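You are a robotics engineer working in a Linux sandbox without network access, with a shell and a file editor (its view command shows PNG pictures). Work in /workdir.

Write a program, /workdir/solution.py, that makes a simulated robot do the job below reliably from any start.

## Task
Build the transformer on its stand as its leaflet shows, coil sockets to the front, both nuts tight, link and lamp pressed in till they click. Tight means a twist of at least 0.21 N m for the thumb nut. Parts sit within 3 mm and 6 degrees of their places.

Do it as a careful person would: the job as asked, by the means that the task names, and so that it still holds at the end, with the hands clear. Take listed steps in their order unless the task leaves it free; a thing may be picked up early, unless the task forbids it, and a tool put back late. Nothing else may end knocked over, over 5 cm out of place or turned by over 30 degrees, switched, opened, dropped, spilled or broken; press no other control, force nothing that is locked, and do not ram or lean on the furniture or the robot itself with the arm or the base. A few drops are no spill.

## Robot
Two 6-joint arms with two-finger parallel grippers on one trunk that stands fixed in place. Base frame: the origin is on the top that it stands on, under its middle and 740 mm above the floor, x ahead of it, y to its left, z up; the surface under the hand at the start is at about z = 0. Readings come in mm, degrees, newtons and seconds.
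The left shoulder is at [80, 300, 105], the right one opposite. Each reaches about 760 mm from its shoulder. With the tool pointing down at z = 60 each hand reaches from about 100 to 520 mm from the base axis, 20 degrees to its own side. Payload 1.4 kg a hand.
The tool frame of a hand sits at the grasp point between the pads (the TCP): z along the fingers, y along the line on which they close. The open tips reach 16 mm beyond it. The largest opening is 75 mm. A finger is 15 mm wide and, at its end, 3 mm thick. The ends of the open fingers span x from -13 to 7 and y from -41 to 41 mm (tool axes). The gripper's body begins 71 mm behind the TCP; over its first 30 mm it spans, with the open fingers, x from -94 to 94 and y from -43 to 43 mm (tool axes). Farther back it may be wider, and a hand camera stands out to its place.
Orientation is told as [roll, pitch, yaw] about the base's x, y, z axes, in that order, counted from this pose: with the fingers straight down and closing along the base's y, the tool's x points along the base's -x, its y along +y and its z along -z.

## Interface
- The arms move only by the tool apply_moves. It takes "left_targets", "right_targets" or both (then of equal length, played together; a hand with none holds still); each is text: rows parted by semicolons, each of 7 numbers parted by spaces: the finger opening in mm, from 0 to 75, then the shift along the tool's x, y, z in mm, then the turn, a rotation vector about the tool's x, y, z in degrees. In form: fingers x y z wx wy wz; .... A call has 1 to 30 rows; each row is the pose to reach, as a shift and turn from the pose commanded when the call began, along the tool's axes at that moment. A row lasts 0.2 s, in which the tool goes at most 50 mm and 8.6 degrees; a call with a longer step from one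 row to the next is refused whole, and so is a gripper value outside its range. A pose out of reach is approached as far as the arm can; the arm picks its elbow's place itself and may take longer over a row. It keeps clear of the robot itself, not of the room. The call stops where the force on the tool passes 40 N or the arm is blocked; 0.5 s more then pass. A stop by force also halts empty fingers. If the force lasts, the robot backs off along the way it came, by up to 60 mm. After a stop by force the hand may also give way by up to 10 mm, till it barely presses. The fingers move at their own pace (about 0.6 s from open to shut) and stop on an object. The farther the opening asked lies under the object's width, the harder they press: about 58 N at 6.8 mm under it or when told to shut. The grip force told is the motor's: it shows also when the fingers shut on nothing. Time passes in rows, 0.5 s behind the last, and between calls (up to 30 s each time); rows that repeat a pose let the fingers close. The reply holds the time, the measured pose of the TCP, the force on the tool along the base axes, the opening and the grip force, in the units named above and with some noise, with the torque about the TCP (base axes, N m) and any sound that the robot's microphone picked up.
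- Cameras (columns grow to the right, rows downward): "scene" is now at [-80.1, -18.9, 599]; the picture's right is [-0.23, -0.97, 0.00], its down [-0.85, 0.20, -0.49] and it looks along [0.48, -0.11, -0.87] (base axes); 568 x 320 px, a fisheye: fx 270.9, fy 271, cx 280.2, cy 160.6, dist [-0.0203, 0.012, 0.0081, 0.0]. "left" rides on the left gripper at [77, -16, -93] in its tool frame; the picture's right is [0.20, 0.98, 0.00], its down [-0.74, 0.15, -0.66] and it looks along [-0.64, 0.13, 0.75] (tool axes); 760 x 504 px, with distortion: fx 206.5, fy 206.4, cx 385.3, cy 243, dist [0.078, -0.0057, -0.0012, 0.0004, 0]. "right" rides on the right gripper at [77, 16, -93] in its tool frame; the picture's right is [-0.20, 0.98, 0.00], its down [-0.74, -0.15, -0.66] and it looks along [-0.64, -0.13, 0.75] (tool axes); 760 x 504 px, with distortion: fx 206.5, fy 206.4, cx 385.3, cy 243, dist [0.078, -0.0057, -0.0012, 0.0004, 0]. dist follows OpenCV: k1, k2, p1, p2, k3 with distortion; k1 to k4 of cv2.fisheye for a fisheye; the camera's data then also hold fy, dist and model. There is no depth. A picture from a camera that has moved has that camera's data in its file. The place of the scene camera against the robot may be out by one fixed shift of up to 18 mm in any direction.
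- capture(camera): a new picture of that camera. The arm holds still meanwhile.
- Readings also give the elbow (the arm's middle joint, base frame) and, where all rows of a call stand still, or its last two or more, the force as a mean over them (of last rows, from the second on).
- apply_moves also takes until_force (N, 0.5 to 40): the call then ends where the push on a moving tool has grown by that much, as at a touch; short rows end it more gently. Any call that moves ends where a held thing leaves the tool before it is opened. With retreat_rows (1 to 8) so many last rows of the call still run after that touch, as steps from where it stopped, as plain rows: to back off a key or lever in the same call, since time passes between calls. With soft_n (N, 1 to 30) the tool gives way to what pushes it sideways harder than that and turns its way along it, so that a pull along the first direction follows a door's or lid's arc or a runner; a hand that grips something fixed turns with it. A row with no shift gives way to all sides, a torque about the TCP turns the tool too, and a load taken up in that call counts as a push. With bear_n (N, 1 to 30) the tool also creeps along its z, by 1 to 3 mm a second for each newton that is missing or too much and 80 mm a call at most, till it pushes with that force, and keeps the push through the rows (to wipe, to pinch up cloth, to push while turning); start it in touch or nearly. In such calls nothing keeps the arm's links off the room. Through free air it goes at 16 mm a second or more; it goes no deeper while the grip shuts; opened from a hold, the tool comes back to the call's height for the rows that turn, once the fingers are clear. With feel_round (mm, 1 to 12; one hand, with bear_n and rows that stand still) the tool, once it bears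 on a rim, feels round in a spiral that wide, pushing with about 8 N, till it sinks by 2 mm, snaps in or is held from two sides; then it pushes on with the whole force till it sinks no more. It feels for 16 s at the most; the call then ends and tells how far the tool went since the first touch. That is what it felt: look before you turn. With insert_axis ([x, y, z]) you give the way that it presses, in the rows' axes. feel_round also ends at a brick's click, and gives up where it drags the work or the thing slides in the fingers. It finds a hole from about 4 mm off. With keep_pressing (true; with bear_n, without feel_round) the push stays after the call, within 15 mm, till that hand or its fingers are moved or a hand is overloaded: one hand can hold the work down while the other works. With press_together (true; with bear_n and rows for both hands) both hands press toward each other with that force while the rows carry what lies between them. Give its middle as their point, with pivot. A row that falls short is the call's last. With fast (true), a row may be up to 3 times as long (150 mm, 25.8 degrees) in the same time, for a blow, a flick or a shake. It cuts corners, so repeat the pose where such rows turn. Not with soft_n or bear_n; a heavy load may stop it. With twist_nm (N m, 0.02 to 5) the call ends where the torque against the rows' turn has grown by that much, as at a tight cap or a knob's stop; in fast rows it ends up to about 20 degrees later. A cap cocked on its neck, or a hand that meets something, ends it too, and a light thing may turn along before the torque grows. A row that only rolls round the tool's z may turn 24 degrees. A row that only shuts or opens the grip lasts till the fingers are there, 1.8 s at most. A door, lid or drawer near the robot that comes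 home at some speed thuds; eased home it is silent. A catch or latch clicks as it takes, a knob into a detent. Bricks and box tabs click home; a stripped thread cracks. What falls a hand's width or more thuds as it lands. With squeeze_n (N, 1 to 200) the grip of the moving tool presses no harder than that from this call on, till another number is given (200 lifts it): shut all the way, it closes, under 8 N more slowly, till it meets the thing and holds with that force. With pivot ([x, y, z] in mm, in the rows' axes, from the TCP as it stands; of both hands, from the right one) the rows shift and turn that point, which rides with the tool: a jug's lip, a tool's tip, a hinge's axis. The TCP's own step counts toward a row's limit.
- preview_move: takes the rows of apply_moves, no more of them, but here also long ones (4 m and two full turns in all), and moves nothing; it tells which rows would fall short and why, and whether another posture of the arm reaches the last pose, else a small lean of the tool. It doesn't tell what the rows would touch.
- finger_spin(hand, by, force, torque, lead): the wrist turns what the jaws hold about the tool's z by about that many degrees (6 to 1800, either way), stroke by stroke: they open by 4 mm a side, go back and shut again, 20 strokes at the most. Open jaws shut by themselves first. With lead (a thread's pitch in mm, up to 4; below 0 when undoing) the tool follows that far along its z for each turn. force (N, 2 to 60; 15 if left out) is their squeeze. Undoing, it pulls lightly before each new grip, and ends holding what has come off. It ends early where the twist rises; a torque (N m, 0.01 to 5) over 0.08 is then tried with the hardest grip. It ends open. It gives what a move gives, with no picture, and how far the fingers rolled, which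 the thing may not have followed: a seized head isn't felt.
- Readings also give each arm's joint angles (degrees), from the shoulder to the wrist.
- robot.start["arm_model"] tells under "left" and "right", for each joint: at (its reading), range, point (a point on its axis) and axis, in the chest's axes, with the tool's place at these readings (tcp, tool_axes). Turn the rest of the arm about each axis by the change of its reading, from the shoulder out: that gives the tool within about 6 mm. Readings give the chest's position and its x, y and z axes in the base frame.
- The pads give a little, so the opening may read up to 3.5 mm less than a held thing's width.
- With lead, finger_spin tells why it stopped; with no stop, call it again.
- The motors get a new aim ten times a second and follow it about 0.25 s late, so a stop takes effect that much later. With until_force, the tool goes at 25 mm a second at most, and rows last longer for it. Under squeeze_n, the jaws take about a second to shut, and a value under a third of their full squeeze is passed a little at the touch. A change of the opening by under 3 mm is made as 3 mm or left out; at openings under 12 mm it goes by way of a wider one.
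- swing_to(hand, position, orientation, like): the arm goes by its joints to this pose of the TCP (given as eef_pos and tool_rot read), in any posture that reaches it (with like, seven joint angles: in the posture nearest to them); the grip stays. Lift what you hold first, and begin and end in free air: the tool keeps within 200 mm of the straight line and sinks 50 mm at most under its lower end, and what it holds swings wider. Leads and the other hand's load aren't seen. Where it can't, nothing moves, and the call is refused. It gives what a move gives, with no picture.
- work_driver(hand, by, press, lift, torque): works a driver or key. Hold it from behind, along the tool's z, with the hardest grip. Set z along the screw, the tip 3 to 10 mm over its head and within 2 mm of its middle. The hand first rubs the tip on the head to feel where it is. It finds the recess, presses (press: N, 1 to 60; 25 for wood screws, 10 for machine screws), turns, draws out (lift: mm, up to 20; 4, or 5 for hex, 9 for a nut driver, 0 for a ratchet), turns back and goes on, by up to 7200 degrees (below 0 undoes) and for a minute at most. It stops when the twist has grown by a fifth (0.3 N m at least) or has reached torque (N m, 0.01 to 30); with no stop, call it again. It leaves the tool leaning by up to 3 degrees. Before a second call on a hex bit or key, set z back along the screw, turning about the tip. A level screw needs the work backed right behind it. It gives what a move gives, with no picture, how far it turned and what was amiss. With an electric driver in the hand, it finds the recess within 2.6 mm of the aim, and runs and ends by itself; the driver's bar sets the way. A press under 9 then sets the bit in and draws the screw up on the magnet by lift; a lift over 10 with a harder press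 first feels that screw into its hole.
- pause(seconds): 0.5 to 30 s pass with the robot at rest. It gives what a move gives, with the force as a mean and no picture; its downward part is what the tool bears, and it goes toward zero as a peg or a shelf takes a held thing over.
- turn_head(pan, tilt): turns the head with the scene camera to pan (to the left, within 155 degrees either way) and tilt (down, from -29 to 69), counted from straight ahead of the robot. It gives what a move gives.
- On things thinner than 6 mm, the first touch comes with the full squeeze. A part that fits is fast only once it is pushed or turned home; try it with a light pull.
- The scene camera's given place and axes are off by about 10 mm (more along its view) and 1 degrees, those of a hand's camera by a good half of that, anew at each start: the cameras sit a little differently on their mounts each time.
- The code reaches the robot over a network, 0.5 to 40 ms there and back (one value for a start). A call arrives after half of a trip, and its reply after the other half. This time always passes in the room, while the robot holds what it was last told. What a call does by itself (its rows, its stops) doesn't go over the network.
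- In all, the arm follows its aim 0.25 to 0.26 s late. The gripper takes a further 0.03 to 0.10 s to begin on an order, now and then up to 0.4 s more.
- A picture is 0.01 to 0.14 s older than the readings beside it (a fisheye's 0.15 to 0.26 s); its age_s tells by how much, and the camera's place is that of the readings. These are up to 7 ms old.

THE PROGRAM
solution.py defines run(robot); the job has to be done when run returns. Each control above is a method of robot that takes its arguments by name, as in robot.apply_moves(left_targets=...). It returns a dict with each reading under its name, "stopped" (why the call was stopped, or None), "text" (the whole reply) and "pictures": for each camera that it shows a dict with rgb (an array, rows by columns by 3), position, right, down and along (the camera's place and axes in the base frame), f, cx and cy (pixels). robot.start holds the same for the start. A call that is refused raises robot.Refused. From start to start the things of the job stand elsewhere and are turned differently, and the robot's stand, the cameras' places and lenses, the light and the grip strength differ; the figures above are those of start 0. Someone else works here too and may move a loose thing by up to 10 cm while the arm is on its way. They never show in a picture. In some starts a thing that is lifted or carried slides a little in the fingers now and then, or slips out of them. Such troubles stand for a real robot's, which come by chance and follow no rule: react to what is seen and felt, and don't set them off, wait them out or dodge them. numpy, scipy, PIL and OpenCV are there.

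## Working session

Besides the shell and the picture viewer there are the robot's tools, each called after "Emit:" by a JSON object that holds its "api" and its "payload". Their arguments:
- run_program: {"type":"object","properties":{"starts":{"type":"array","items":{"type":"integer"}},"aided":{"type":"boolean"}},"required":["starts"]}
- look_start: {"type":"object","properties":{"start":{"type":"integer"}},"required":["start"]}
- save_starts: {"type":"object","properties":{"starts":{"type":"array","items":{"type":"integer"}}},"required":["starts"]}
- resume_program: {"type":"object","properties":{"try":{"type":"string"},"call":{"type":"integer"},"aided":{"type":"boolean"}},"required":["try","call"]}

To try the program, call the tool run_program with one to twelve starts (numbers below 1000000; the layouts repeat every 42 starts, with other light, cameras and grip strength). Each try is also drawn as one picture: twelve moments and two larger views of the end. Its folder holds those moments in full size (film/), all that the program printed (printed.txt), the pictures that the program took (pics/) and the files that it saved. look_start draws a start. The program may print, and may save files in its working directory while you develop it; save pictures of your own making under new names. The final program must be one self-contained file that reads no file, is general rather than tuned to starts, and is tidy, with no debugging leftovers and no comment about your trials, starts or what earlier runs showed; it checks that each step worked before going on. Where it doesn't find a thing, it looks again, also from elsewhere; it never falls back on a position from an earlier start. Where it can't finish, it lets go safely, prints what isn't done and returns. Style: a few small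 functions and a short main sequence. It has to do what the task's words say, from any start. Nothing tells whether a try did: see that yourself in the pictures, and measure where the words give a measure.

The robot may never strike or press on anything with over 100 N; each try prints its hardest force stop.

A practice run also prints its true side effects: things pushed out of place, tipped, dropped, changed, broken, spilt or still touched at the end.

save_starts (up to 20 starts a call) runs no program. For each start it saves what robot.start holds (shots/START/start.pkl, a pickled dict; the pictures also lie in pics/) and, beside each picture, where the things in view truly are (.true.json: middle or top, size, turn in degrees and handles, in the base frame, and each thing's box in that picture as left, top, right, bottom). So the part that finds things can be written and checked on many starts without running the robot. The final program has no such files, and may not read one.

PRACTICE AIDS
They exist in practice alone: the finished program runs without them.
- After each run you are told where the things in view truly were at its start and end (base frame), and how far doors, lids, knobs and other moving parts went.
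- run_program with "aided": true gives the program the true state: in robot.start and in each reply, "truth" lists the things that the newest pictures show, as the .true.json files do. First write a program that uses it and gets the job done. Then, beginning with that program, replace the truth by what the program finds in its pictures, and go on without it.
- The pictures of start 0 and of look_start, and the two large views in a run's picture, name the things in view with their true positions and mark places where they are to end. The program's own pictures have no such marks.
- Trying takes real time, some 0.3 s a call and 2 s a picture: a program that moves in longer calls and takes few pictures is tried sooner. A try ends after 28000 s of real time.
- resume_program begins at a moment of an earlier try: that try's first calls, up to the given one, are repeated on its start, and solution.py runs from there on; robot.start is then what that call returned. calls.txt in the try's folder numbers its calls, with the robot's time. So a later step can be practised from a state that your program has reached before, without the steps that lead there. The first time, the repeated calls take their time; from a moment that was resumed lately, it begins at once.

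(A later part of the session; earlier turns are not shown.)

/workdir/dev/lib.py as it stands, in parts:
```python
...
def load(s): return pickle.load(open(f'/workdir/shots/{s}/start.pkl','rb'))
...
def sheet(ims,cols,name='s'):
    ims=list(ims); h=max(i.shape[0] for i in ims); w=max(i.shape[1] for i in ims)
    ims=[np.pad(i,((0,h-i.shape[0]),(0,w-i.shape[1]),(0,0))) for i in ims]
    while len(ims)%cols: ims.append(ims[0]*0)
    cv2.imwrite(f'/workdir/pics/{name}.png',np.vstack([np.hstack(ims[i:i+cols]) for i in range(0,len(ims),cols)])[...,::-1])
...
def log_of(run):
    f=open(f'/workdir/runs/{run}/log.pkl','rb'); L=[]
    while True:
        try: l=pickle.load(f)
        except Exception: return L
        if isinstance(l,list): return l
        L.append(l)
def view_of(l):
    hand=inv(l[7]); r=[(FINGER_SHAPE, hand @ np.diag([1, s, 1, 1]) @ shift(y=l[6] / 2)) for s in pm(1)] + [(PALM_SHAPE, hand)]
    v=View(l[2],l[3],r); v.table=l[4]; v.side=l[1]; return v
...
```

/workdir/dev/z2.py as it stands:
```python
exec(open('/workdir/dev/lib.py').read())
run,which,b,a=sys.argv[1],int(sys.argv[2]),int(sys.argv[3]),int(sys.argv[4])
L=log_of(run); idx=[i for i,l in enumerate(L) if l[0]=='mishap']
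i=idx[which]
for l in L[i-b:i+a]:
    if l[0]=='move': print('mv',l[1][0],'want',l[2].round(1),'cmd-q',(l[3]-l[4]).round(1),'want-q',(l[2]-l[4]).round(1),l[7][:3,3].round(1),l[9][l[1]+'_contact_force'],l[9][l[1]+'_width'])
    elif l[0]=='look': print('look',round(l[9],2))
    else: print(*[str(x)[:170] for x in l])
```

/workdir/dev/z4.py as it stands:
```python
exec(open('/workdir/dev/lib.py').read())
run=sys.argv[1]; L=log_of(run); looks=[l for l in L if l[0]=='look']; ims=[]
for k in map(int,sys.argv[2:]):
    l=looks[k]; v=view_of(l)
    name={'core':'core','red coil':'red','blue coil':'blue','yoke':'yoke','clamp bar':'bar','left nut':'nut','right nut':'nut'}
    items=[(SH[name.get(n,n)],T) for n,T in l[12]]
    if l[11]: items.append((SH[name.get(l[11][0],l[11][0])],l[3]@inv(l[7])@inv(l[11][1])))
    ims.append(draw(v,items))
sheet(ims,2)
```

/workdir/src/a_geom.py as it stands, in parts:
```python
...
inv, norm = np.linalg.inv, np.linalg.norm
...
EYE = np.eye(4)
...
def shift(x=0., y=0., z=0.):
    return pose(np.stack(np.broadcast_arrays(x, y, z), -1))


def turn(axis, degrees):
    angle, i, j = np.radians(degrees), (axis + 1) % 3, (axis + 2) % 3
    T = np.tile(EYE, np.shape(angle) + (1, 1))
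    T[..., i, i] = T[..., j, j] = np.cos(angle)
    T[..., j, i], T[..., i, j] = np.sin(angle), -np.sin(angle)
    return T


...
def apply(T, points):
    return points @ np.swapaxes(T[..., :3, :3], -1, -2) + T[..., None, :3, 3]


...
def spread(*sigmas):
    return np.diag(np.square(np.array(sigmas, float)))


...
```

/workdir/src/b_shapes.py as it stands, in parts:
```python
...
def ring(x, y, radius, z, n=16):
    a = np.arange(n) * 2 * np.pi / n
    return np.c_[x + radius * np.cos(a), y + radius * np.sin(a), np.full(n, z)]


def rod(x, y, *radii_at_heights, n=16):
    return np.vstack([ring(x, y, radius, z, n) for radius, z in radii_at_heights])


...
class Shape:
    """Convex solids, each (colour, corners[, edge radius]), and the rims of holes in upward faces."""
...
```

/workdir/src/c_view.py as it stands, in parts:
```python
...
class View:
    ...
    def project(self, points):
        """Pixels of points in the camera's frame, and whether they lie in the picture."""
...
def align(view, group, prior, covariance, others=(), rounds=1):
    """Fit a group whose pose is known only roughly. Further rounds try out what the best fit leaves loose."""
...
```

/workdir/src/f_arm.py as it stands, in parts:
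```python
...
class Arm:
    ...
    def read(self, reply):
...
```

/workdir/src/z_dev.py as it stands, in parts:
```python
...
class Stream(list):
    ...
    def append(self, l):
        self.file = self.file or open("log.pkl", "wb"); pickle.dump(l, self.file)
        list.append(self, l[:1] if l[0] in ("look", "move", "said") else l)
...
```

```bash
cd /workdir; export OMP_NUM_THREADS=1 OPENBLAS_NUM_THREADS=1; grep -v "^settle" runs/025_start4/notes.txt | awk '/^look 75/{p=1} p' | cut -c1-150 | head -30; python dev/z2.py 025_start4 1 30 2; python dev/z4.py 025_start4 73 74 75 76
```

```text
look 75 right 0.64 552 fix [-0.27 -0.1   0.1 ]
gap 0.16 5.06
mishap the fingers missed the right nut
ck mishap462 462
look 76 right 0.62 575 fix [-0.22 -0.06 -0.03]
track right nut 0.21 15 0.01 [-0.94 -3.17 -0.46  0.37 -0.1   0.02]
find right nut 0.25 [424.89 -55.56  -0.03] 0
look 77 right 0.50 389 fix [ 0.11  0.59 -0.32]
find right nut 0.0 None 0
look 78 right 0.61 403 fix [-0.18  0.21  0.33]
find right nut 0.0 None 0
look 79 right 0.62 222 fix [-0.18 -0.25 -0.02]
find right nut 0.0 None 0
look 80 right 0.42 314 fix [0. 0. 0.]
find right nut 0.22 [ 229.39 -422.3    -0.08] 0
look 81 right 0.66 463 fix [-0.02  0.21  0.03]
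find right nut 0.0 None 0
look 82 left 0.75 254 fix [-0.1  -0.07 -0.  ]
find right nut 0.01 [ 432.38 -284.15   -0.03] 0
look 83 left 0.59 472 fix [ 0.07 -0.11  0.38]
find right nut 0.0 None 0
look 84 left 0.87 64 fix [-0.09 -0.13  0.17]
find right nut 0.0 None 0
look 85 right 0.48 497 fix [-0.13 -0.24  0.24]
find right nut 0.0 None 0
look 86 right 0.63 548 fix [ 0.1  -0.   -0.08]
find right nut 0.0 None 0
look 87 left 0.68 243 fix [-0.39  0.06 -0.15]
find right nut 0.0 None 0
look 88 right 0.58 486 fix [-0.22  0.07 -0.11]
look 0.7
miss [-0.42  0.28  0.74 -0.42  0.28  0.74]
mv r want [ 28.4   5.8  89.4  71.8  -8.9 -32.2] cmd-q [-0.1 -0.   0.  -0.2  0.  -0.2] want-q [ 0.1  0.  -0.2  0.1  0.4  0.1] [ 342.1 -163.1  159.9] [-2.7, 0.0, -2.3] 26.7
mv r want [ 28.4   5.8  89.4  71.8  -8.9 -32.2] cmd-q [ 0.6 -0.1 -0.6  0.1  0.4  0.3] want-q [ 0.  -0.   0.  -0.2 -0.1  0. ] [ 342.2 -164.2  160.4] [-2.3, -1.7, -4.0] 26.7
mv r want [ 28.4   5.8  89.4  71.8  -8.9 -32.2] cmd-q [ 0.3 -0.4 -0.3 -0.3 -0.1  0.1] want-q [-0.3  0.  -0.1  0.  -0.   0. ] [ 341.5 -162.1  160.4] [-1.1, -0.8, -2.6] 26.7
mv r want [ 28.4   5.8  89.4  71.8  -8.9 -32.2] cmd-q [-0.3 -0.  -0.4 -0.2  0.   0.1] want-q [ 0.1  0.   0.2 -0.1 -0.1  0. ] [ 343.1 -163.8  161.7] [-5.9, -2.6, -5.6] 26.7
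mv r want [ 28.4   5.8  89.4  71.8  -8.9 -32.2] cmd-q [ 0.4 -0.   0.2 -0.1 -0.2  0.2] want-q [ 0.  -0.   0.   0.3  0.  -0.2] [ 343.5 -162.7  160.9] [4.2, 0.9, 3.2] 26.7
mv r want [ 28.4   5.8  89.4  71.8  -8.9 -32.2] cmd-q [ 0.1  0.  -0.  -0.   0.1 -0.2] want-q [ 0.   0.1 -0.2 -0.4 -0.   0.1] [ 340.6 -164.7  160. ] [2.2, 1.0, 1.4] 26.7
mv r want [ 28.4   5.8  89.4  71.8  -8.9 -32.2] cmd-q [ 0.1  0.3 -0.5 -0.4 -0.1  0.2] want-q [ 0.  -0.1  0.1  0.1  0.1 -0.1] [ 343.  -162.8  160.4] [-4.0, -2.3, -3.8] 26.7
mv r want [ 28.4   5.8  89.4  71.8  -8.9 -32.2] cmd-q [ 0.2 -0.6  0.3  0.   0.3 -0. ] want-q [ 0.  -0.1  0.1 -0.1 -0.2  0.3] [ 343.2 -163.9  160.6] [2.4, 1.6, 0.3] 26.7
mv r want [ 28.4   5.8  89.4  71.8  -8.9 -32.2] cmd-q [ 0.2 -0.7  0.3 -0.5 -0.1  0.2] want-q [ 0.  -0.1  0.1 -0.   0.2 -0.2] [ 342.5 -162.8  160.6] [3.4, 1.2, 0.9] 26.7
settle 8 [ 0.07  0.66 -0.06  0.07  0.66 -0.06]
lower 19.4 0 [ 0.11  0.6  19.43]
mv r want [ 28.5   5.6  91.   70.4  -8.9 -32.2] cmd-q [ 0.2 -0.7  0.5 -0.6  0.4 -0.1] want-q [ 0.  -0.   0.1 -0.1 -0.1  0.1] [ 342.7 -163.7  155.2] [3.3, 1.3, 1.6] 26.7
lower 13.4 0 [ 0.27 -0.36 14.03]
mv r want [ 28.5   5.5  92.5  69.   -8.9 -32.2] cmd-q [ 0.1 -0.7  0.3 -0.4  0.   0.1] want-q [-0.1  0.   0.   0.  -0.1  0.1] [ 342.7 -163.4  148.9] [3.7, 1.6, 2.4] 26.7
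lower 7.5 0 [ 0.23 -0.05  7.72]
mv r want [ 28.5   5.5  92.9  68.7  -8.9 -32.2] cmd-q [ 0.1 -0.3  0.2 -0.3  0.1  0.1] want-q [-0.1 -0.  -0.1  0.1 -0.1  0.1] [ 342.5 -163.2  146.6] [2.8, -0.1, 2.4] 26.7
lower 6 0 [0.11 0.13 5.41]
inserted right nut 0
mv r want [ 28.5   5.5  93.   68.5  -8.9 -32.4] cmd-q [ 0.  0. -0.  0. -0. -0.] want-q [ 0.  0. -0.  0. -0. -0.] [ 342.5 -163.3  146.6] [1.3, 1.1, 0.8] 39.6
mv r want [ 28.5   5.5  92.1  69.4  -8.9 -32.2] cmd-q [-0.2  0.2 -0.5  0.2 -0.3  0.2] want-q [-0.1 -0.  -0.2  0.1 -0.1 -0. ] [ 342.  -163.6  149. ] [-3.4, -1.7, -4.0] 39.6
settle 0 [-0.47 -0.27 -1.19]
look 0.68
gap 0.18 4.98
mv r want [ 28.5   5.5  92.1  69.4  -8.9 -32.2] cmd-q [-0.3 -0.2 -0.4  0.2 -0.2  0. ] want-q [-0.   0.   0.   0.   0.1  0.1] [ 342.5 -162.9  150.5] [-1.4, 0.8, -1.2] 39.6
settle 0 [0.12 0.45 0.37]
look 0.64
gap 0.16 5.06
mv r want [ 28.5   5.5  92.1  69.4  -9.  -32.3] cmd-q [ 0.1  0.3  0.  -0.1  0.2  0.1] want-q [ 0.1  0.3  0.  -0.1  0.2  0.1] [ 342.2 -163.6  152.1] [-2.1, -0.3, -2.0] 0.0
mishap the fingers missed the right nut
mv r want [ 28.4   5.2  92.1  69.5  -9.2 -32.4] cmd-q [ 0.  -0.   0.1 -0.1  0.   0. ] want-q [ 0.  -0.   0.1 -0.1  0.   0. ] [ 342.3 -163.6  152.3] [0.3, -0.4, 0.0] 39.9
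```

View /workdir/pics/s.png

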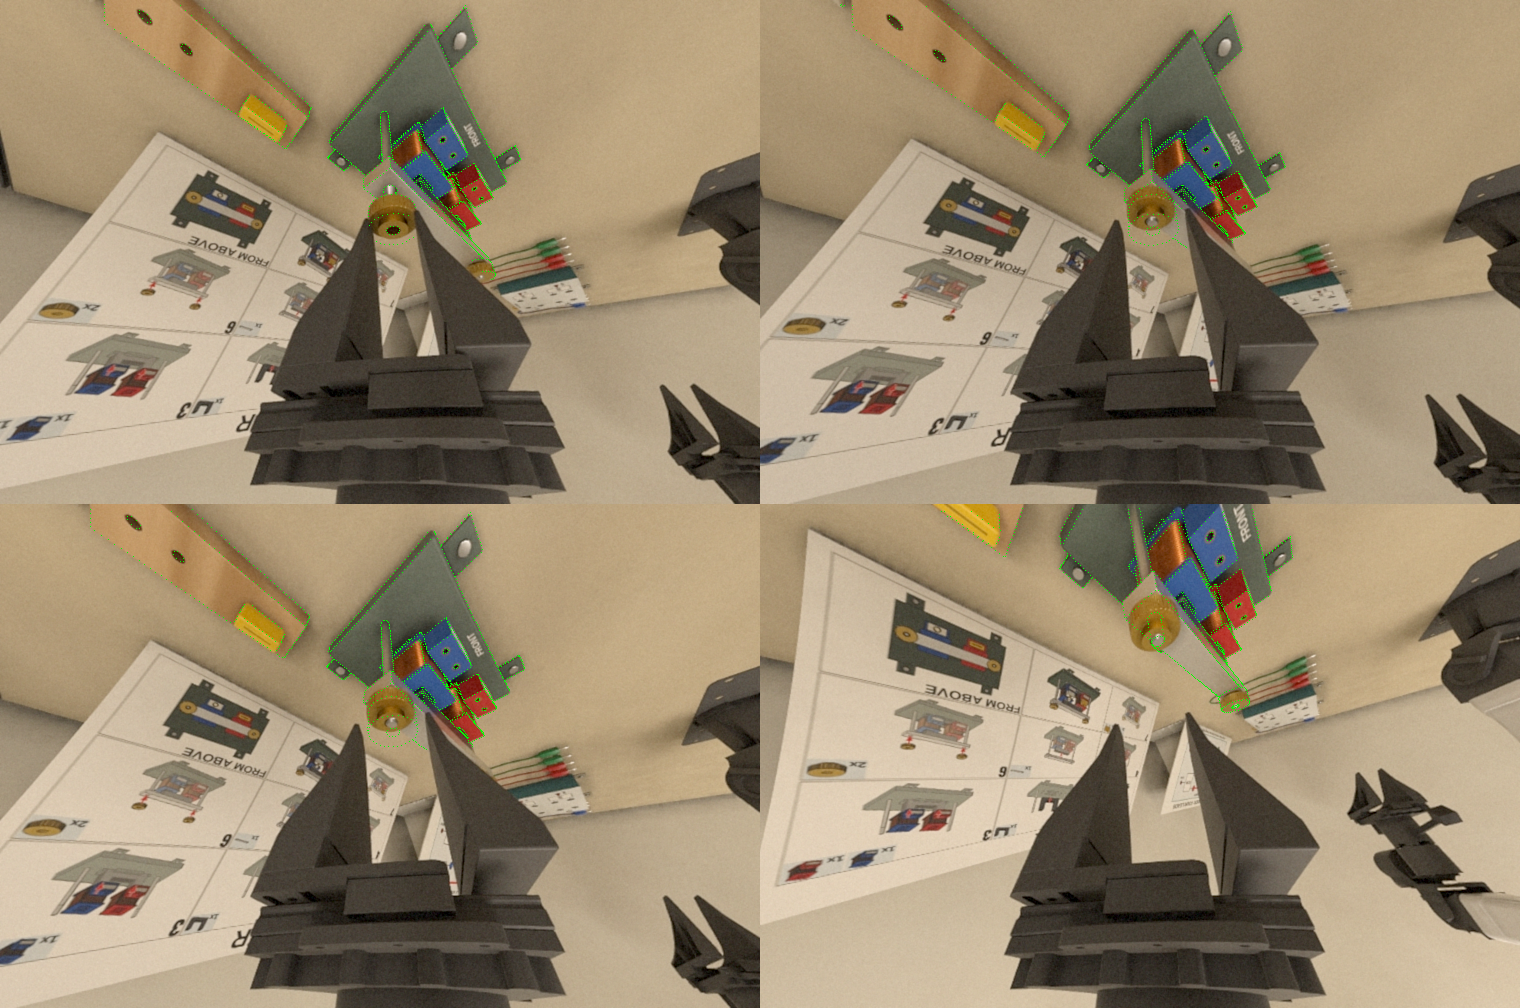

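```bash
cd /workdir; for r in runs/025_*; do echo == $r; grep -v "^settle\|^stroke\|^look" $r/notes.txt | grep -B4 -A2 "^inserted .* nut" | grep "^lower\|^gap\|^inserted" | cut -c1-100 | tr '\n' ';' | sed 's/lower //g; s/  */ /g; s/gap \([^;]*\);gap \([^;]*\);/gap \1 \2\n/g'; done
```

```text
== runs/025_start1
18.9 0 [-0.28 -0.16 18.88];12.9 0 [ 0.54 -0.13 15.29];8.8 0 [0.63 0.2 9.57];6 0 [ 0.39 -0.09 7.75];inserted left nut 0;gap 0.44 7.83 0.49 7.9
19.5 0 [ 0.13 -0.46 19.48];13.5 0 [ 0.03 0.19 14.81];8.3 0 [0.42 0.31 9.58];6 0 [0.75 0.09 7.39];inserted right nut 0;gap 0.6 7.91 0.58 7.92
== runs/025_start11
20.2 0 [ 0.86 1.2 20.24];14.2 0 [-0.05 -0.26 14.15];8.2 0 [ 0.16 -0.1 8.05];6 0 [ 0.26 -0.2 7.85];inserted left nut 0;gap 0.53 7.79 0.6 7.96
19.6 0 [-0.06 -0.4 19.6 ];13.6 0 [ 0.35 0.45 14.09];7.6 0 [0.31 0.11 8.19];6 0 [0.41 0.15 7.99];inserted right nut 0;gap 0.58 8.36 0.63 8.28
== runs/025_start15
10.4 0 [-0.66 -0.83 16.42];13.4 1 [ 0.65 0.13 15.63];9.1 1 [ 0.33 0.53 11.72];6 1 [0.58 0.99 7.71];inserted left nut 0;gap 0.59 7.81 0.6 7.99
13.4 1 [-0.45 -0.85 16.16];9.7 1 [-0.63 -0.4 16.13];12.6 2 [-0.1 -1.52 12.54];6.6 2 [-1.06 -1. 7.9 ];inserted right nut 2;gap 0.66 7.22 0.66 7.11
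== runs/025_start18
19.8 0 [ 0.37 0.15 19.76];13.8 0 [ 0.54 -0.2 14.15];7.8 0 [1.1 0.32 8.74];6 0 [0.62 0.5 7.14];inserted left nut 0;gap 0.62 7.64 0.62 7.81
19.0 0 [-0.07 0.38 19.01];13.0 0 [-0.68 -0.5 12.72];7.0 0 [-0.05 -0.45 8.22];6 0 [-0.12 -0.33 8.01];inserted right nut 0;gap 0.49 7.73 0.56 7.96
== runs/025_start21
20.2 0 [-0.43 -0.35 20.2 ];14.2 0 [ 0.09 1.34 14.91];8.4 0 [-0.27 0.8 10.37];6 0 [-0.4 0.62 8.37];inserted left nut 0;gap 0.59 7.88 0.54 7.82
13.3 0 [ 0.02 -1.17 17.95];14.9 1 [-1.18 -0.34 16.54];10.0 1 [-2.04 -0.88 11.3 ];6 1 [-1.26 -0.63 8.82];inserted right nut 4;gap 0.57 8.16 0.61 8.05
== runs/025_start3
14.3 3 [ 1.74 -3.77 18.22];13.7 4 [-1.86 -0.36 11.47];7.7 4 [-2.63 -0.2 9.6 ];6 4 [-2.27 0.26 9.06];inserted left nut 0;gap 0.74 7.55 0.7 7.67
13.7 2 [-0.02 0.84 16.82];10.3 2 [-0.11 0.77 16.73];12.7 3 [-0.65 -0.31 10.91];6.7 3 [-0.64 -0.94 8.62];inserted right nut 0;gap 0.57 8.0 0.59 8.04
== runs/025_start33
19.9 0 [ 0.26 0.36 19.9 ];13.9 0 [-0.16 0.6 13.8 ];7.9 0 [-0.21 0.57 8.8 ];6 0 [-0.08 0.29 7.89];inserted left nut 0;gap 0.65 7.8 0.65 7.81
19.0 0 [-0.25 0.09 18.96];13.0 0 [-0.63 -0.38 12.74];7.0 0 [-0.04 -0.33 8.64];inserted right nut 0;gap 0.62 7.37 0.62 7.69
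== runs/025_start35
19.8 0 [-0.26 -0.16 19.77];13.8 0 [-0.1 0.08 16.71];10.2 0 [-0.7 -0.75 11.54];6 0 [-0.08 -0.78 8.44];inserted left nut 0;gap 0.45 7.52 0.44 7.65
19.7 0 [ 0.26 -0.44 19.69];13.7 0 [ 0.05 0.56 15.49];9.0 0 [ 0.5 0.37 10.78];6 0 [0.34 0.55 7.67];inserted right nut 0;gap 0.67 7.01 0.75 6.91
== runs/025_start4
19.8 0 [ 0.21 -0.25 19.77];13.8 0 [ 0.15 0.23 14.17];7.8 0 [0.66 0.04 7.68];6 0 [0.55 0.05 7.53];inserted left nut 0;gap 0.69 7.93 0.72 7.91
19.4 0 [ 0.11 0.6 19.43];13.4 0 [ 0.27 -0.36 14.03];7.5 0 [ 0.23 -0.05 7.72];6 0 [0.11 0.13 5.41];inserted right nut 0;gap 0.18 4.98 0.16 5.06
== runs/025_start40
19.6 0 [-0.33 -0.11 19.55];13.6 0 [-0.67 -0.02 13.73];7.6 0 [-0.15 0.31 8.02];6 0 [-0.08 0.33 7.82];inserted left nut 0;gap 0.62 7.93 0.59 7.86
19.7 0 [-0.02 -0.55 19.75];13.7 0 [-0.3 0.04 13.84];7.7 0 [ 0.16 -0.18 7.93];6 0 [ 0.15 -0.29 7.63];inserted right nut 0;gap 0.74 8.07 0.69 8.05
== runs/025_start7
19.5 0 [-0.34 -0.06 19.49];13.5 0 [-0.03 0.55 14.19];7.7 0 [0.04 0.23 8.09];6 0 [0.08 0.23 7.79];inserted left nut 0;gap 0.62 7.99 0.59 7.91
19.8 0 [ 0.07 0.22 19.82];13.8 0 [ 0.09 -0.47 13.43];7.8 0 [0.14 0. 8.43];6 0 [0.14 0.1 8.21];inserted right nut 0;gap 0.65 8.42 0.62 8.24
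== runs/025_start8
19.2 0 [-0.44 -0.18 19.16];13.2 0 [ 0.46 0. 14.69];8.2 0 [ 0.3 -0.04 8.49];6 0 [ 0.3 -0.04 8.19];inserted left nut 0;gap 0.76 8.17 0.76 8.1
19.6 0 [-0.24 -0.28 19.63];13.6 0 [ 0.06 -0.13 15.13];8.6 0 [ 0.23 -0.06 10.62];6 0 [ 0.5 -0.2 7.72];inserted right nut 0;gap 0.54 7.79 0.55 7.78
```

```bash
cd /workdir; ls runs/025_start4 runs/025_start4/pics | head -40; ls runs/025_start4/pics | wc -l; python - <<'EOF'
import json,glob
for f in sorted(glob.glob('/workdir/runs/025_start4/pics/*.true.json'))[:200]:
    for x in json.load(open(f))['things']:
        if 'nut' in x['name'] and x['centre'][1]<-100: print(f[-25:],x)
EOF
```

```text
runs/025_start4:
calls.txt
ck_blue.pkl
ck_clamp.pkl
ck_core.pkl
ck_left.pkl
ck_mishap421.pkl
ck_mishap462.pkl
ck_mishap500.pkl
ck_mishap540.pkl
ck_mishap577.pkl
ck_mishap584.pkl
ck_red.pkl
ck_survey.pkl
ck_yoke.pkl
film
film.png
log.pkl
notes.txt
pics
printed.txt
prof
solution.py

runs/025_start4/pics:
000_left.json
000_left.png
000_right.json
000_right.png
000_scene.json
000_scene.png
004_right.json
004_right.png
007_right.json
007_right.png
010_right.json
010_right.png
014_right.json
014_right.png
017_right.json
240
```

```bash
cd /workdir; export OMP_NUM_THREADS=1; cat > dev/z20.py <<'EOF'
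exec(open('/workdir/dev/lib.py').read())
# zoom on a named thing: run name looks...
ims=[]
for spec in sys.argv[1:]:
    run,name,ks=spec.split(':'); L=log_of(run); looks=[l for l in L if l[0]=='look']
    for k in map(int,ks.split(',')):
        l=looks[k]; v=view_of(l); d=dict(l[12])
        if l[11] and l[11][0]==name: T=l[3]@inv(l[7])@inv(l[11][1])
        else: T=d[name]
        uv=v.project(apply(inv(v.pose)@T,np.array([[0,0,8.]])))[0][0]
        im=cv2.getRectSubPix(v.picture['rgb'],(100,100),tuple(map(float,uv)))
        ims.append(cv2.resize((255*(im/255.)**.8).astype(np.uint8),None,fx=4,fy=4,interpolation=cv2.INTER_CUBIC)[::-1,::-1])
sheet(ims,4)
EOF
python dev/z20.py "025_start4:right nut:65,66,67,69,70,71,73,74"
```

```text
(no output)
```

View /workdir/pics/s.png

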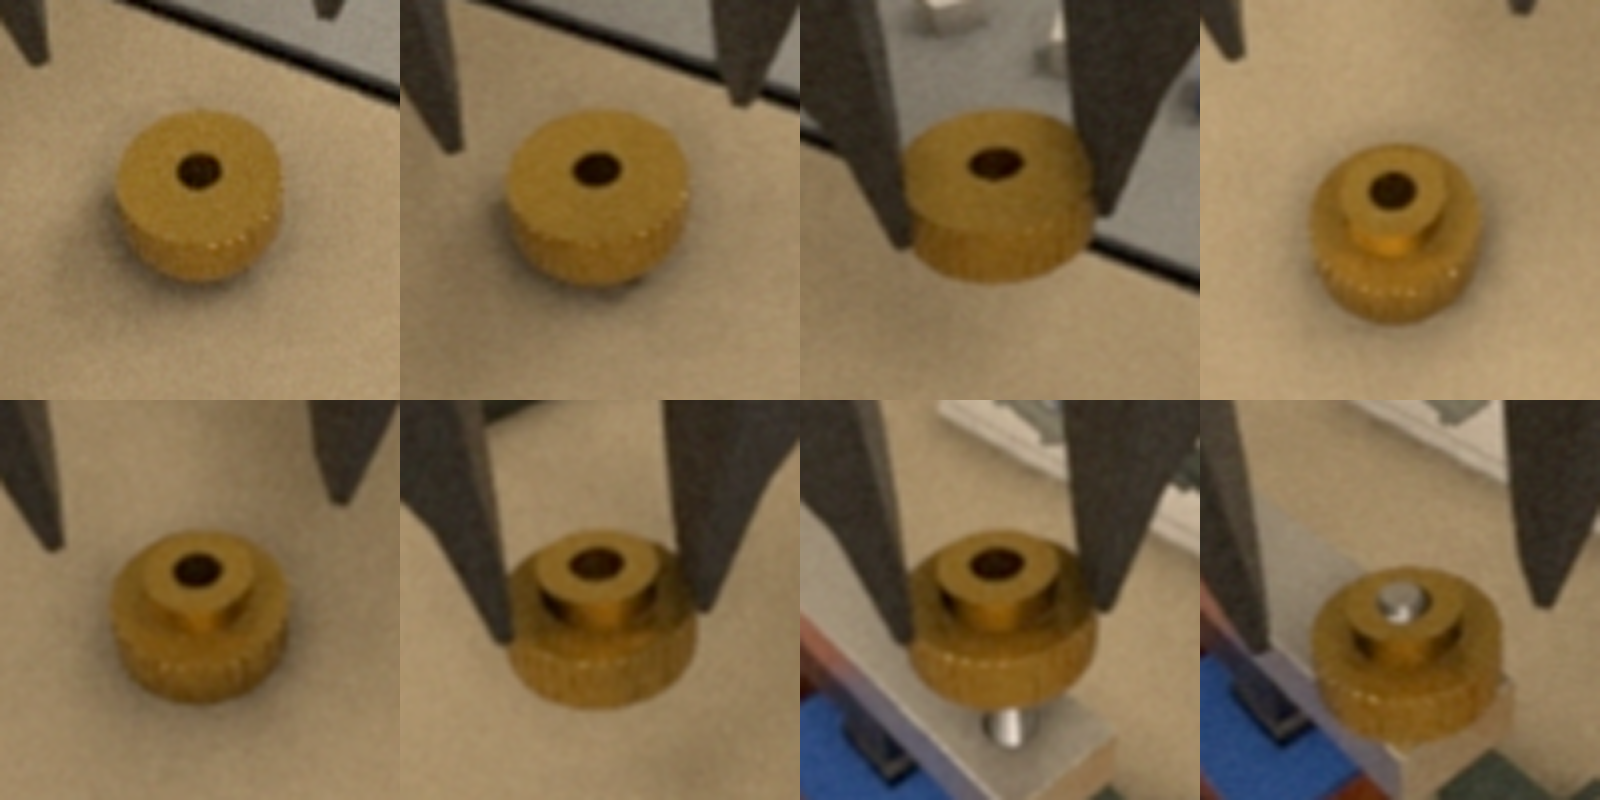

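```bash
cd /workdir; for r in runs/0[12]*; do [ -f $r/notes.txt ] && grep -v "^settle\|^stroke\|^look\|^said\|^ck" $r/notes.txt | grep -B3 -A5 "left the tool" | grep "^find\|^plan\|^mishap\|^suits\|^width" | cut -c1-110 | sed "s|^|${r#runs/} |"; done | head -120
```

```text
018_start5 mishap the right arm was stopped: stopped in row 11 (right hand): the held thing left the tool; the commanded 
018_start5 mishap the right arm was stopped: stopped in row 8 (right hand): the held thing left the tool; the commanded p
018_start5 mishap the right arm was stopped: stopped in row 9 (right hand): the held thing left the tool; the commanded p
018_start5 mishap the right arm was stopped: stopped in row 10 (right hand): the held thing left the tool; the commanded 
018_start5 mishap row 1 steps farther than a row can; nothing moved
018_start5 mishap the right arm was stopped: stopped in row 9 (right hand): the held thing left the tool; the commanded p
018_start7 width 47.7
018_start7 mishap the right arm was stopped: stopped in row 5 (right hand): the held thing left the tool; the commanded p
018_start7 find red coil 0 None 0
018_start7 find red coil 0.83 [ 242.48 -437.97   -0.04] 0
018_start7 plan red coil 17.0 right 0 [ 1.  0.  0.  0.  0. -1.  0.  0. 42.] 0.0 True
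018_start9 width 47.5
018_start9 mishap the left arm was stopped: stopped in row 11 (left hand): the held thing left the tool; the commanded po
018_start9 find blue coil 0 None 0
018_start9 find blue coil 0.75 [193.13  96.8    0.86] 0
018_start9 plan blue coil 27.0 right 0 [-1.  0.  0.  0.  0. -1.  0.  0. 42.] 0.0 True
020_start18 width 23.5
020_start18 suits 16.034447572193713
020_start18 mishap the right arm was stopped: stopped in row 5 (right hand): the held thing left the tool; the commanded p
020_start18 find clamp bar 0 None 0
020_start18 find clamp bar 0.37 [ 478.1  -264.68   -0.07] 0
020_start18 plan clamp bar 31.0 right 0 [ 1.   -0.    0.    0.    0.38 -0.92 -0.   -5.55 19.4 ] 0.0 True
020_start3 width 19.8
020_start3 mishap the right arm was stopped: stopped in row 6 (right hand): the held thing left the tool; the commanded p
020_start3 find core 0 None 0
020_start3 find core 0.57 [401.78  45.68  -0.36] 0
020_start3 plan core 25.0 right 0 [  0.     1.    -0.     0.71  -0.    -0.71  -2.83 -35.    62.83] 0.0 True
020_start3 width 47.2
020_start3 suits 4.863245133658079
020_start3 mishap the left arm was stopped: stopped in row 4 (left hand): the held thing left the tool; the commanded pos
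020_start3 find red coil 0 None 0
020_start3 find red coil 0.73 [ 269.99 -236.45    0.27] 0
020_start3 plan red coil 19.0 left 0 [ 1.    0.   -0.   -0.   -0.61 -0.79  0.    7.61 51.92] 0.0 True
020_start4 width 47.7
020_start4 suits 12.323156101201858
020_start4 mishap the left arm was stopped: stopped in row 6 (left hand): the held thing left the tool; the commanded pos
020_start4 find red coil 0 None 0
020_start4 find red coil 0.59 [209.92 -97.35   0.26] 0
020_start4 plan red coil 17.0 left 0 [ 1.    0.   -0.   -0.   -0.38 -0.92  0.    4.02 51.7 ] 0.0 True
020_start4 width 47.7
020_start4 mishap the right arm was stopped: stopped in row 7 (right hand): the held thing left the tool; the commanded p
020_start4 find blue coil 0 None 0
020_start4 find blue coil 0.62 [172.83  33.93  -0.07] 0
020_start4 plan blue coil 15.0 right 0 [-1.    0.    0.    0.    0.26 -0.97  0.    0.   42.  ] 0.0 True
020_start7 width 28.1
020_start7 suits 6.156551386076583
020_start7 mishap the right arm was stopped: stopped in row 8 (right hand): the held thing left the tool; the commanded p
020_start7 find right nut 0 None 0
020_start7 find right nut 0.0 None 0
020_start7 find right nut 0.0 None 0
020_start7 find right nut 0.0 None 0
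020_start7 find right nut 0.52 [ 221.64 -694.06   -0.29] 0
020_start9 width 47.5
020_start9 mishap the right arm was stopped: stopped in row 6 (right hand): the held thing left the tool; the commanded p
020_start9 find blue coil 0 None 0
020_start9 find blue coil 0.58 [173.96 -56.85   0.28] 0
020_start9 plan blue coil 13.0 right 0 [-1.    0.    0.    0.    0.26 -0.97  0.    0.   42.  ] 0.0 True
020_start9 width 27.0
020_start9 mishap the right arm was stopped: stopped in row 6 (right hand): the held thing left the tool; the commanded p
020_start9 find left nut 0 None 0
020_start9 find left nut 0.65 [392.52  80.35  -0.01] 0
020_start9 plan left nut 21.0 left 0 [  0.     1.    -0.     0.71  -0.    -0.71 -10.25   0.    17.75] 0.0 True
025_start18 width 19.8
025_start18 mishap the right arm was stopped: stopped in row 7 (right hand): the held thing left the tool; the commanded p
025_start18 find core 0 None 0
025_start18 find core 0.56 [437.77  83.59  -0.33] 0
025_start18 plan core 31.0 right 0 [ 0.    1.    0.    0.87  0.   -0.5  -6.93 35.   64.  ] 0.0 True
025_start18 width 19.8
025_start18 mishap the right arm was stopped: stopped in row 7 (right hand): the held thing left the tool; the commanded p
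025_start18 find core 0 None 0
025_start18 find core 0.48 [427.93  98.    10.19] 0
025_start18 plan core 31.0 left 0 [ 0.    1.    0.    0.92  0.   -0.38 -9.7  35.   64.02] 0.0 True
025_start18 width 23.5
025_start18 mishap the right arm was stopped: stopped in row 6 (right hand): the held thing left the tool; the commanded p
025_start18 find clamp bar 0 None 0
025_start18 find clamp bar 0.38 [ 492.12 -260.29   -0.04] 0
025_start18 plan clamp bar 33.0 right 0 [ 1.    0.    0.    0.    0.5  -0.87 -0.   -7.25 18.56] 0.0 True
025_start33 width 47.2
025_start33 mishap the left arm was stopped: stopped in row 6 (left hand): the held thing left the tool; the commanded pos
025_start33 find red coil 0 None 0
025_start33 find red coil 0.57 [ 202.43 -188.39    0.38] 0
025_start33 plan red coil 22.0 left 0 [ 1.    0.   -0.   -0.   -0.61 -0.79  0.    7.61 51.92] 0.0 True
025_start4 width 27.0
025_start4 suits 6.82686658112874
025_start4 mishap the right arm was stopped: stopped in row 5 (right hand): the held thing left the tool; the commanded p
025_start4 find right nut 0 None 0
025_start4 find right nut 0.5 [ 251.55 -313.5    -0.27] 0
025_start4 plan right nut 18.0 right 0 [-0.87  0.5   0.    0.13  0.22 -0.97 -2.2  -3.81 23.92] 0.0 True
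025_start7 width 23.3
025_start7 suits 22.7489009085307
025_start7 mishap the right arm was stopped: stopped in row 4 (right hand): the held thing left the tool; the commanded p
025_start7 find clamp bar 0 None 0
025_start7 find clamp bar 0.43 [ 471.45 -316.18   -0.02] 0
025_start7 plan clamp bar 38.0 right 0 [-1.    0.    0.    0.    0.13 -0.99 -0.   -1.63 18.39] 0.0 True
025_start7 width 29.2
025_start7 mishap the right arm was stopped: stopped in row 5 (right hand): the held thing left the tool; the commanded p
025_start7 find lamp 0 None 0
025_start7 find lamp 0.5 [ 283.27 -457.02    7.91] 0
025_start7 plan lamp 49.0 right 0 [  0.    -1.     0.     0.92   0.    -0.38 -15.71   0.    29.01] 0.0 False
```

```bash
cd /workdir; export OMP_NUM_THREADS=1; cat > dev/z21.py <<'EOF'
exec(open('/workdir/dev/lib.py').read())
ims=[]
for spec in sys.argv[1:]:
    run,name,n=spec.split(':'); L=log_of(run); looks=[l for l in L if l[0]=='look']; got=[]
    for i,l in enumerate(L):
        if l[0]=='track' and l[1]==name and L[i-1][0]=='look': got.append((L[i-1],dict(L[i-1][12])[name]))
        if l[0]=='look' and l[11] and l[11][0]==name: got.append((l,l[3]@inv(l[7])@inv(l[11][1])))
    for k in map(int,n.split(',')):
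        l,T=got[k]; v=view_of(l)
        uv=v.project(apply(inv(v.pose)@T,np.array([[0,0,10.]])))[0][0]
        im=cv2.getRectSubPix(v.picture['rgb'],(200,200),tuple(map(float,uv)))
        ims.append(cv2.resize((255*(im/255.)**.6).astype(np.uint8),None,fx=2,fy=2,interpolation=cv2.INTER_CUBIC)[::-1,::-1])
sheet(ims,4)
EOF
python dev/z21.py "025_start4:yoke:1,2,4,5" "025_start7:yoke:1,2,4,5" "025_start7:clamp bar:1,2,4,5"
```

```text
(no output)
```

View /workdir/pics/s.png

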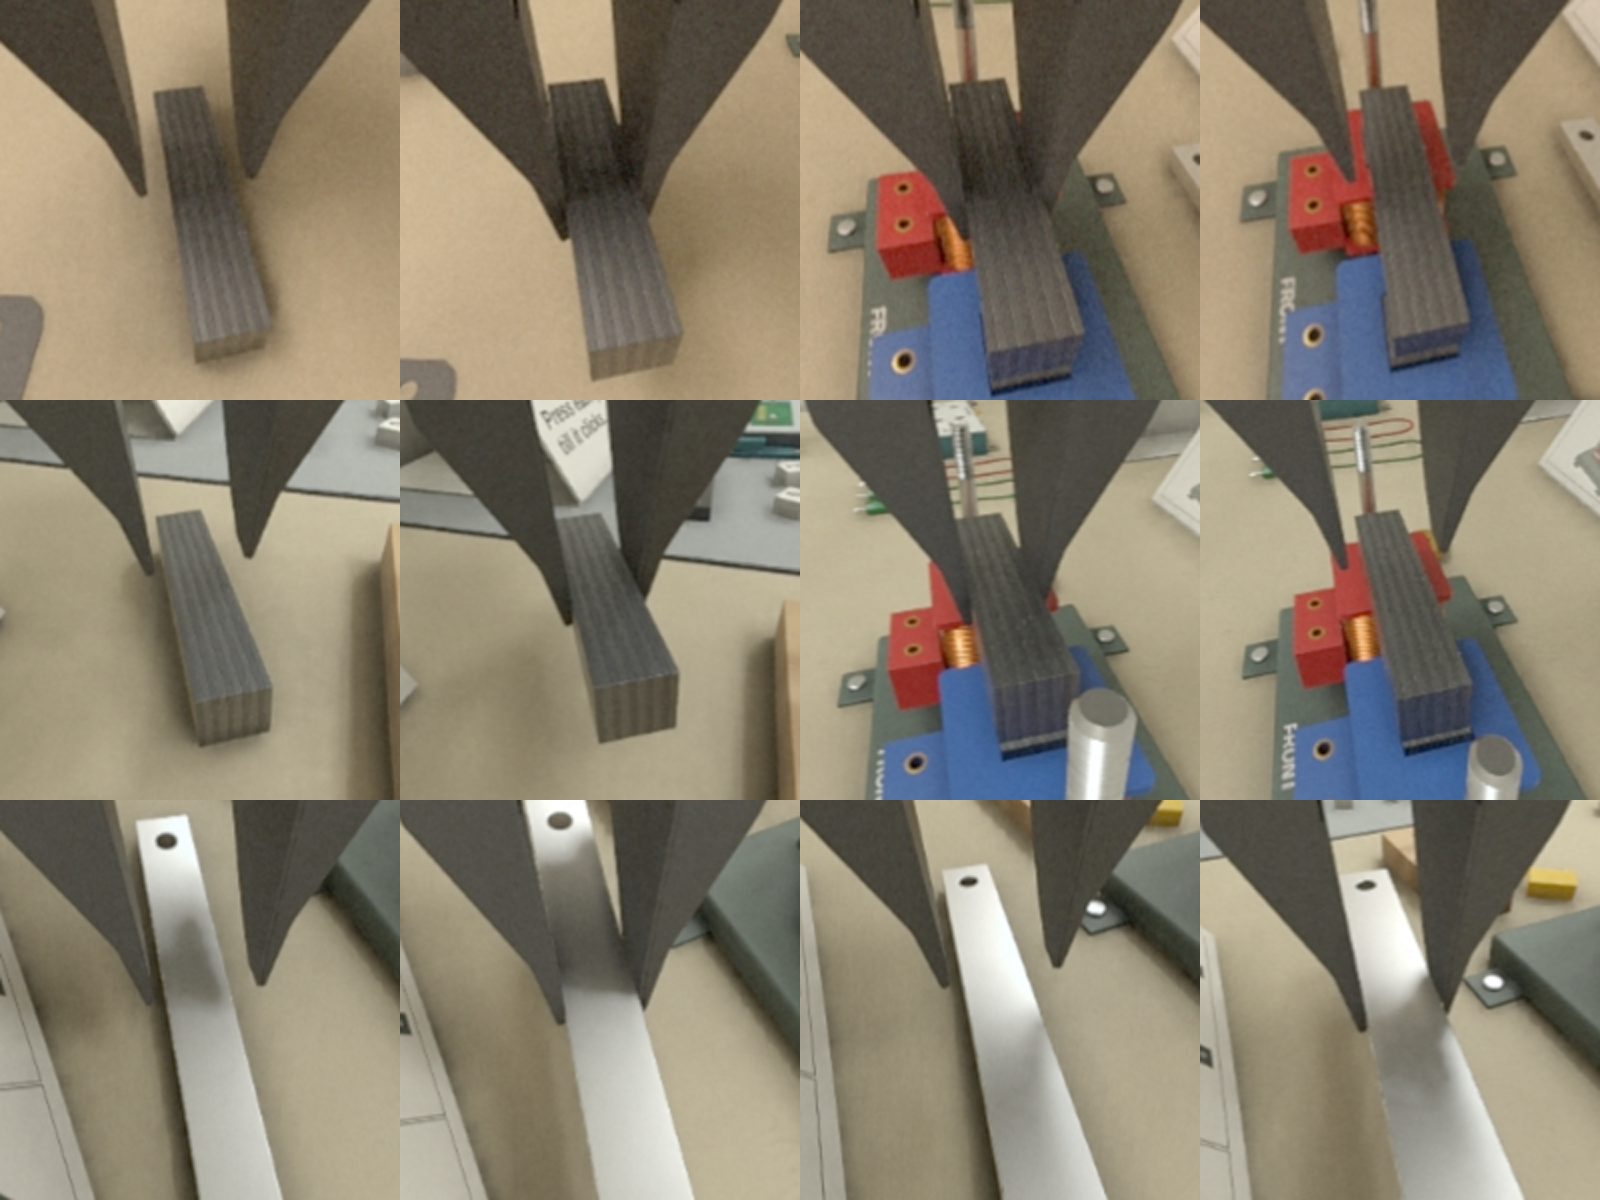

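```bash
cd /workdir; export OMP_NUM_THREADS=1; cat > dev/z22.py <<'EOF'
exec(open('/workdir/dev/lib.py').read())
L=log_of('025_start4'); looks=[l for l in L if l[0]=='look']
def nut(r,h,R=15,H=15): return Shape([("brass", rod(0, 0, (R, h), (R, H), n=32)),("brass", rod(0,0,(r,0),(r,h),n=24))], [ring(0, 0, 4.1, H, 12), ring(0,0,4.1,0,12)])
data=[]
for k in (69,70,71,73,74,75,76):
    l=looks[k]; v=view_of(l); d=dict(l[12])
    T=l[3]@inv(l[7])@inv(l[11][1]) if l[11] else d.get('right nut')
    if k>=74: T=dict(looks[74][12])['stand']@shift(0,-76,117.8)
    data.append((v,T))
for r in (7,7.5,8,8.5,9):
    for h in (4,5,5.5,6,6.5,7):
        s=nut(r,h); f=[align(v,[(s,EYE)],T@shift(z=15)@turn(Y,180),spread(2,2,.6,1,1,.1)) for v,T in data]
        print(r,h,np.round([x.share for x in f],2),round(np.mean([x.share for x in f]),3))
EOF
python dev/z22.py; python - <<'EOF'
import json,glob
seen={}
for f in glob.glob('/workdir/shots/*/pics/*.true.json'):
    for x in json.load(open(f))['things']: seen.setdefault(x['name'],x)
for k in seen:
    if any(w in k for w in('nut','yoke','bar','link','lamp','core','coil')): print(seen[k])
EOF
```

```text
7 4 [0.46 0.37 0.35 0.4  0.43 0.45 0.39] 0.406
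7 5 [0.45 0.43 0.42 0.51 0.47 0.54 0.48] 0.471
7 5.5 [0.45 0.43 0.42 0.45 0.47 0.54 0.48] 0.463
7 6 [0.4  0.34 0.28 0.34 0.38 0.4  0.38] 0.361
7 6.5 [0.38 0.36 0.31 0.4  0.36 0.4  0.34] 0.366
7 7 [0.27 0.36 0.3  0.34 0.3  0.41 0.34] 0.33
7.5 4 [0.44 0.38 0.34 0.39 0.41 0.43 0.4 ] 0.399
7.5 5 [0.44 0.43 0.43 0.5  0.47 0.52 0.47] 0.465
7.5 5.5 [0.45 0.42 0.41 0.46 0.47 0.52 0.49] 0.459
7.5 6 [0.4  0.32 0.34 0.41 0.41 0.43 0.37] 0.383
7.5 6.5 [0.41 0.34 0.32 0.38 0.36 0.4  0.36] 0.366
7.5 7 [0.26 0.34 0.34 0.36 0.3  0.36 0.36] 0.331
8 4 [0.46 0.43 0.34 0.44 0.46 0.5  0.44] 0.439
8 5 [0.44 0.42 0.44 0.5  0.45 0.49 0.47] 0.46
8 5.5 [0.48 0.42 0.43 0.55 0.5  0.55 0.48] 0.486
8 6 [0.46 0.34 0.39 0.43 0.42 0.44 0.4 ] 0.411
8 6.5 [0.42 0.37 0.34 0.39 0.33 0.36 0.38] 0.368
8 7 [0.39 0.36 0.35 0.33 0.32 0.37 0.38] 0.357
8.5 4 [0.55 0.46 0.53 0.53 0.52 0.53 0.48] 0.515
8.5 5 [0.58 0.53 0.63 0.69 0.6  0.63 0.59] 0.607
8.5 5.5 [0.59 0.54 0.6  0.64 0.58 0.58 0.56] 0.584
8.5 6 [0.5  0.44 0.46 0.52 0.49 0.53 0.48] 0.49
8.5 6.5 [0.44 0.47 0.47 0.49 0.46 0.43 0.44] 0.456
8.5 7 [0.42 0.46 0.49 0.5  0.44 0.42 0.44] 0.454
9 4 [0.62 0.54 0.64 0.6  0.51 0.52 0.5 ] 0.562
9 5 [0.63 0.58 0.74 0.8  0.64 0.72 0.65] 0.679
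9 5.5 [0.63 0.57 0.73 0.78 0.65 0.7  0.65] 0.673
9 6 [0.57 0.48 0.56 0.58 0.52 0.57 0.59] 0.554
9 6.5 [0.54 0.49 0.59 0.61 0.47 0.54 0.53] 0.537
9 7 [0.5  0.47 0.6  0.61 0.48 0.55 0.54] 0.534
{'name': 'iron core', 'centre': [375.0, 36.0, 35.0], 'size': [90.0, 20.0, 70.0], 'yaw': 0.0, 'tilt': 0, 'foot_top_z': [0.0, 70.0], 'box': [279, 179, 291, 221]}
{'name': 'red coil', 'centre': [224.0, -233.0, 23.0], 'size': [48.0, 69.0, 46.0], 'yaw': -77.0, 'tilt': 0, 'foot_top_z': [0.0, 46.0], 'box': [369, 238, 399, 274]}
{'name': 'blue coil', 'centre': [187.0, 96.0, 23.0], 'size': [48.0, 69.0, 46.0], 'yaw': 138.0, 'tilt': 0, 'foot_top_z': [0.0, 46.0], 'box': [238, 248, 269, 282]}
{'name': 'iron yoke', 'centre': [386.0, -363.0, 10.0], 'size': [90.0, 20.0, 20.0], 'yaw': -175.0, 'tilt': 0, 'foot_top_z': [0.0, 20.0], 'box': [408, 194, 427, 224]}
{'name': 'clamp bar', 'centre': [469.0, -207.0, 6.0], 'size': [180.0, 24.0, 12.0], 'yaw': 116.0, 'tilt': 0, 'foot_top_z': [0.0, 12.0], 'box': [338, 174, 391, 199]}
{'name': 'thumb nut', 'centre': [482.0, 62.0, 8.0], 'size': [30.0, 30.0, 15.0], 'yaw': 64.0, 'tilt': 0, 'foot_top_z': [0.0, 15.0], 'box': [274, 171, 284, 181]}
{'name': 'yellow bridging link', 'centre': [334.0, -197.0, 6.0], 'size': [30.0, 12.0, 36.0], 'yaw': -15.0, 'tilt': 90, 'foot_top_z': [0.0, 12.0], 'box': [360, 218, 374, 231]}
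{'name': 'white lamp block', 'centre': [179.0, -158.0, 8.0], 'size': [30.0, 16.0, 50.0], 'yaw': 176.0, 'tilt': 90, 'foot_top_z': [0.0, 16.0], 'box': [346, 267, 367, 283]}
```

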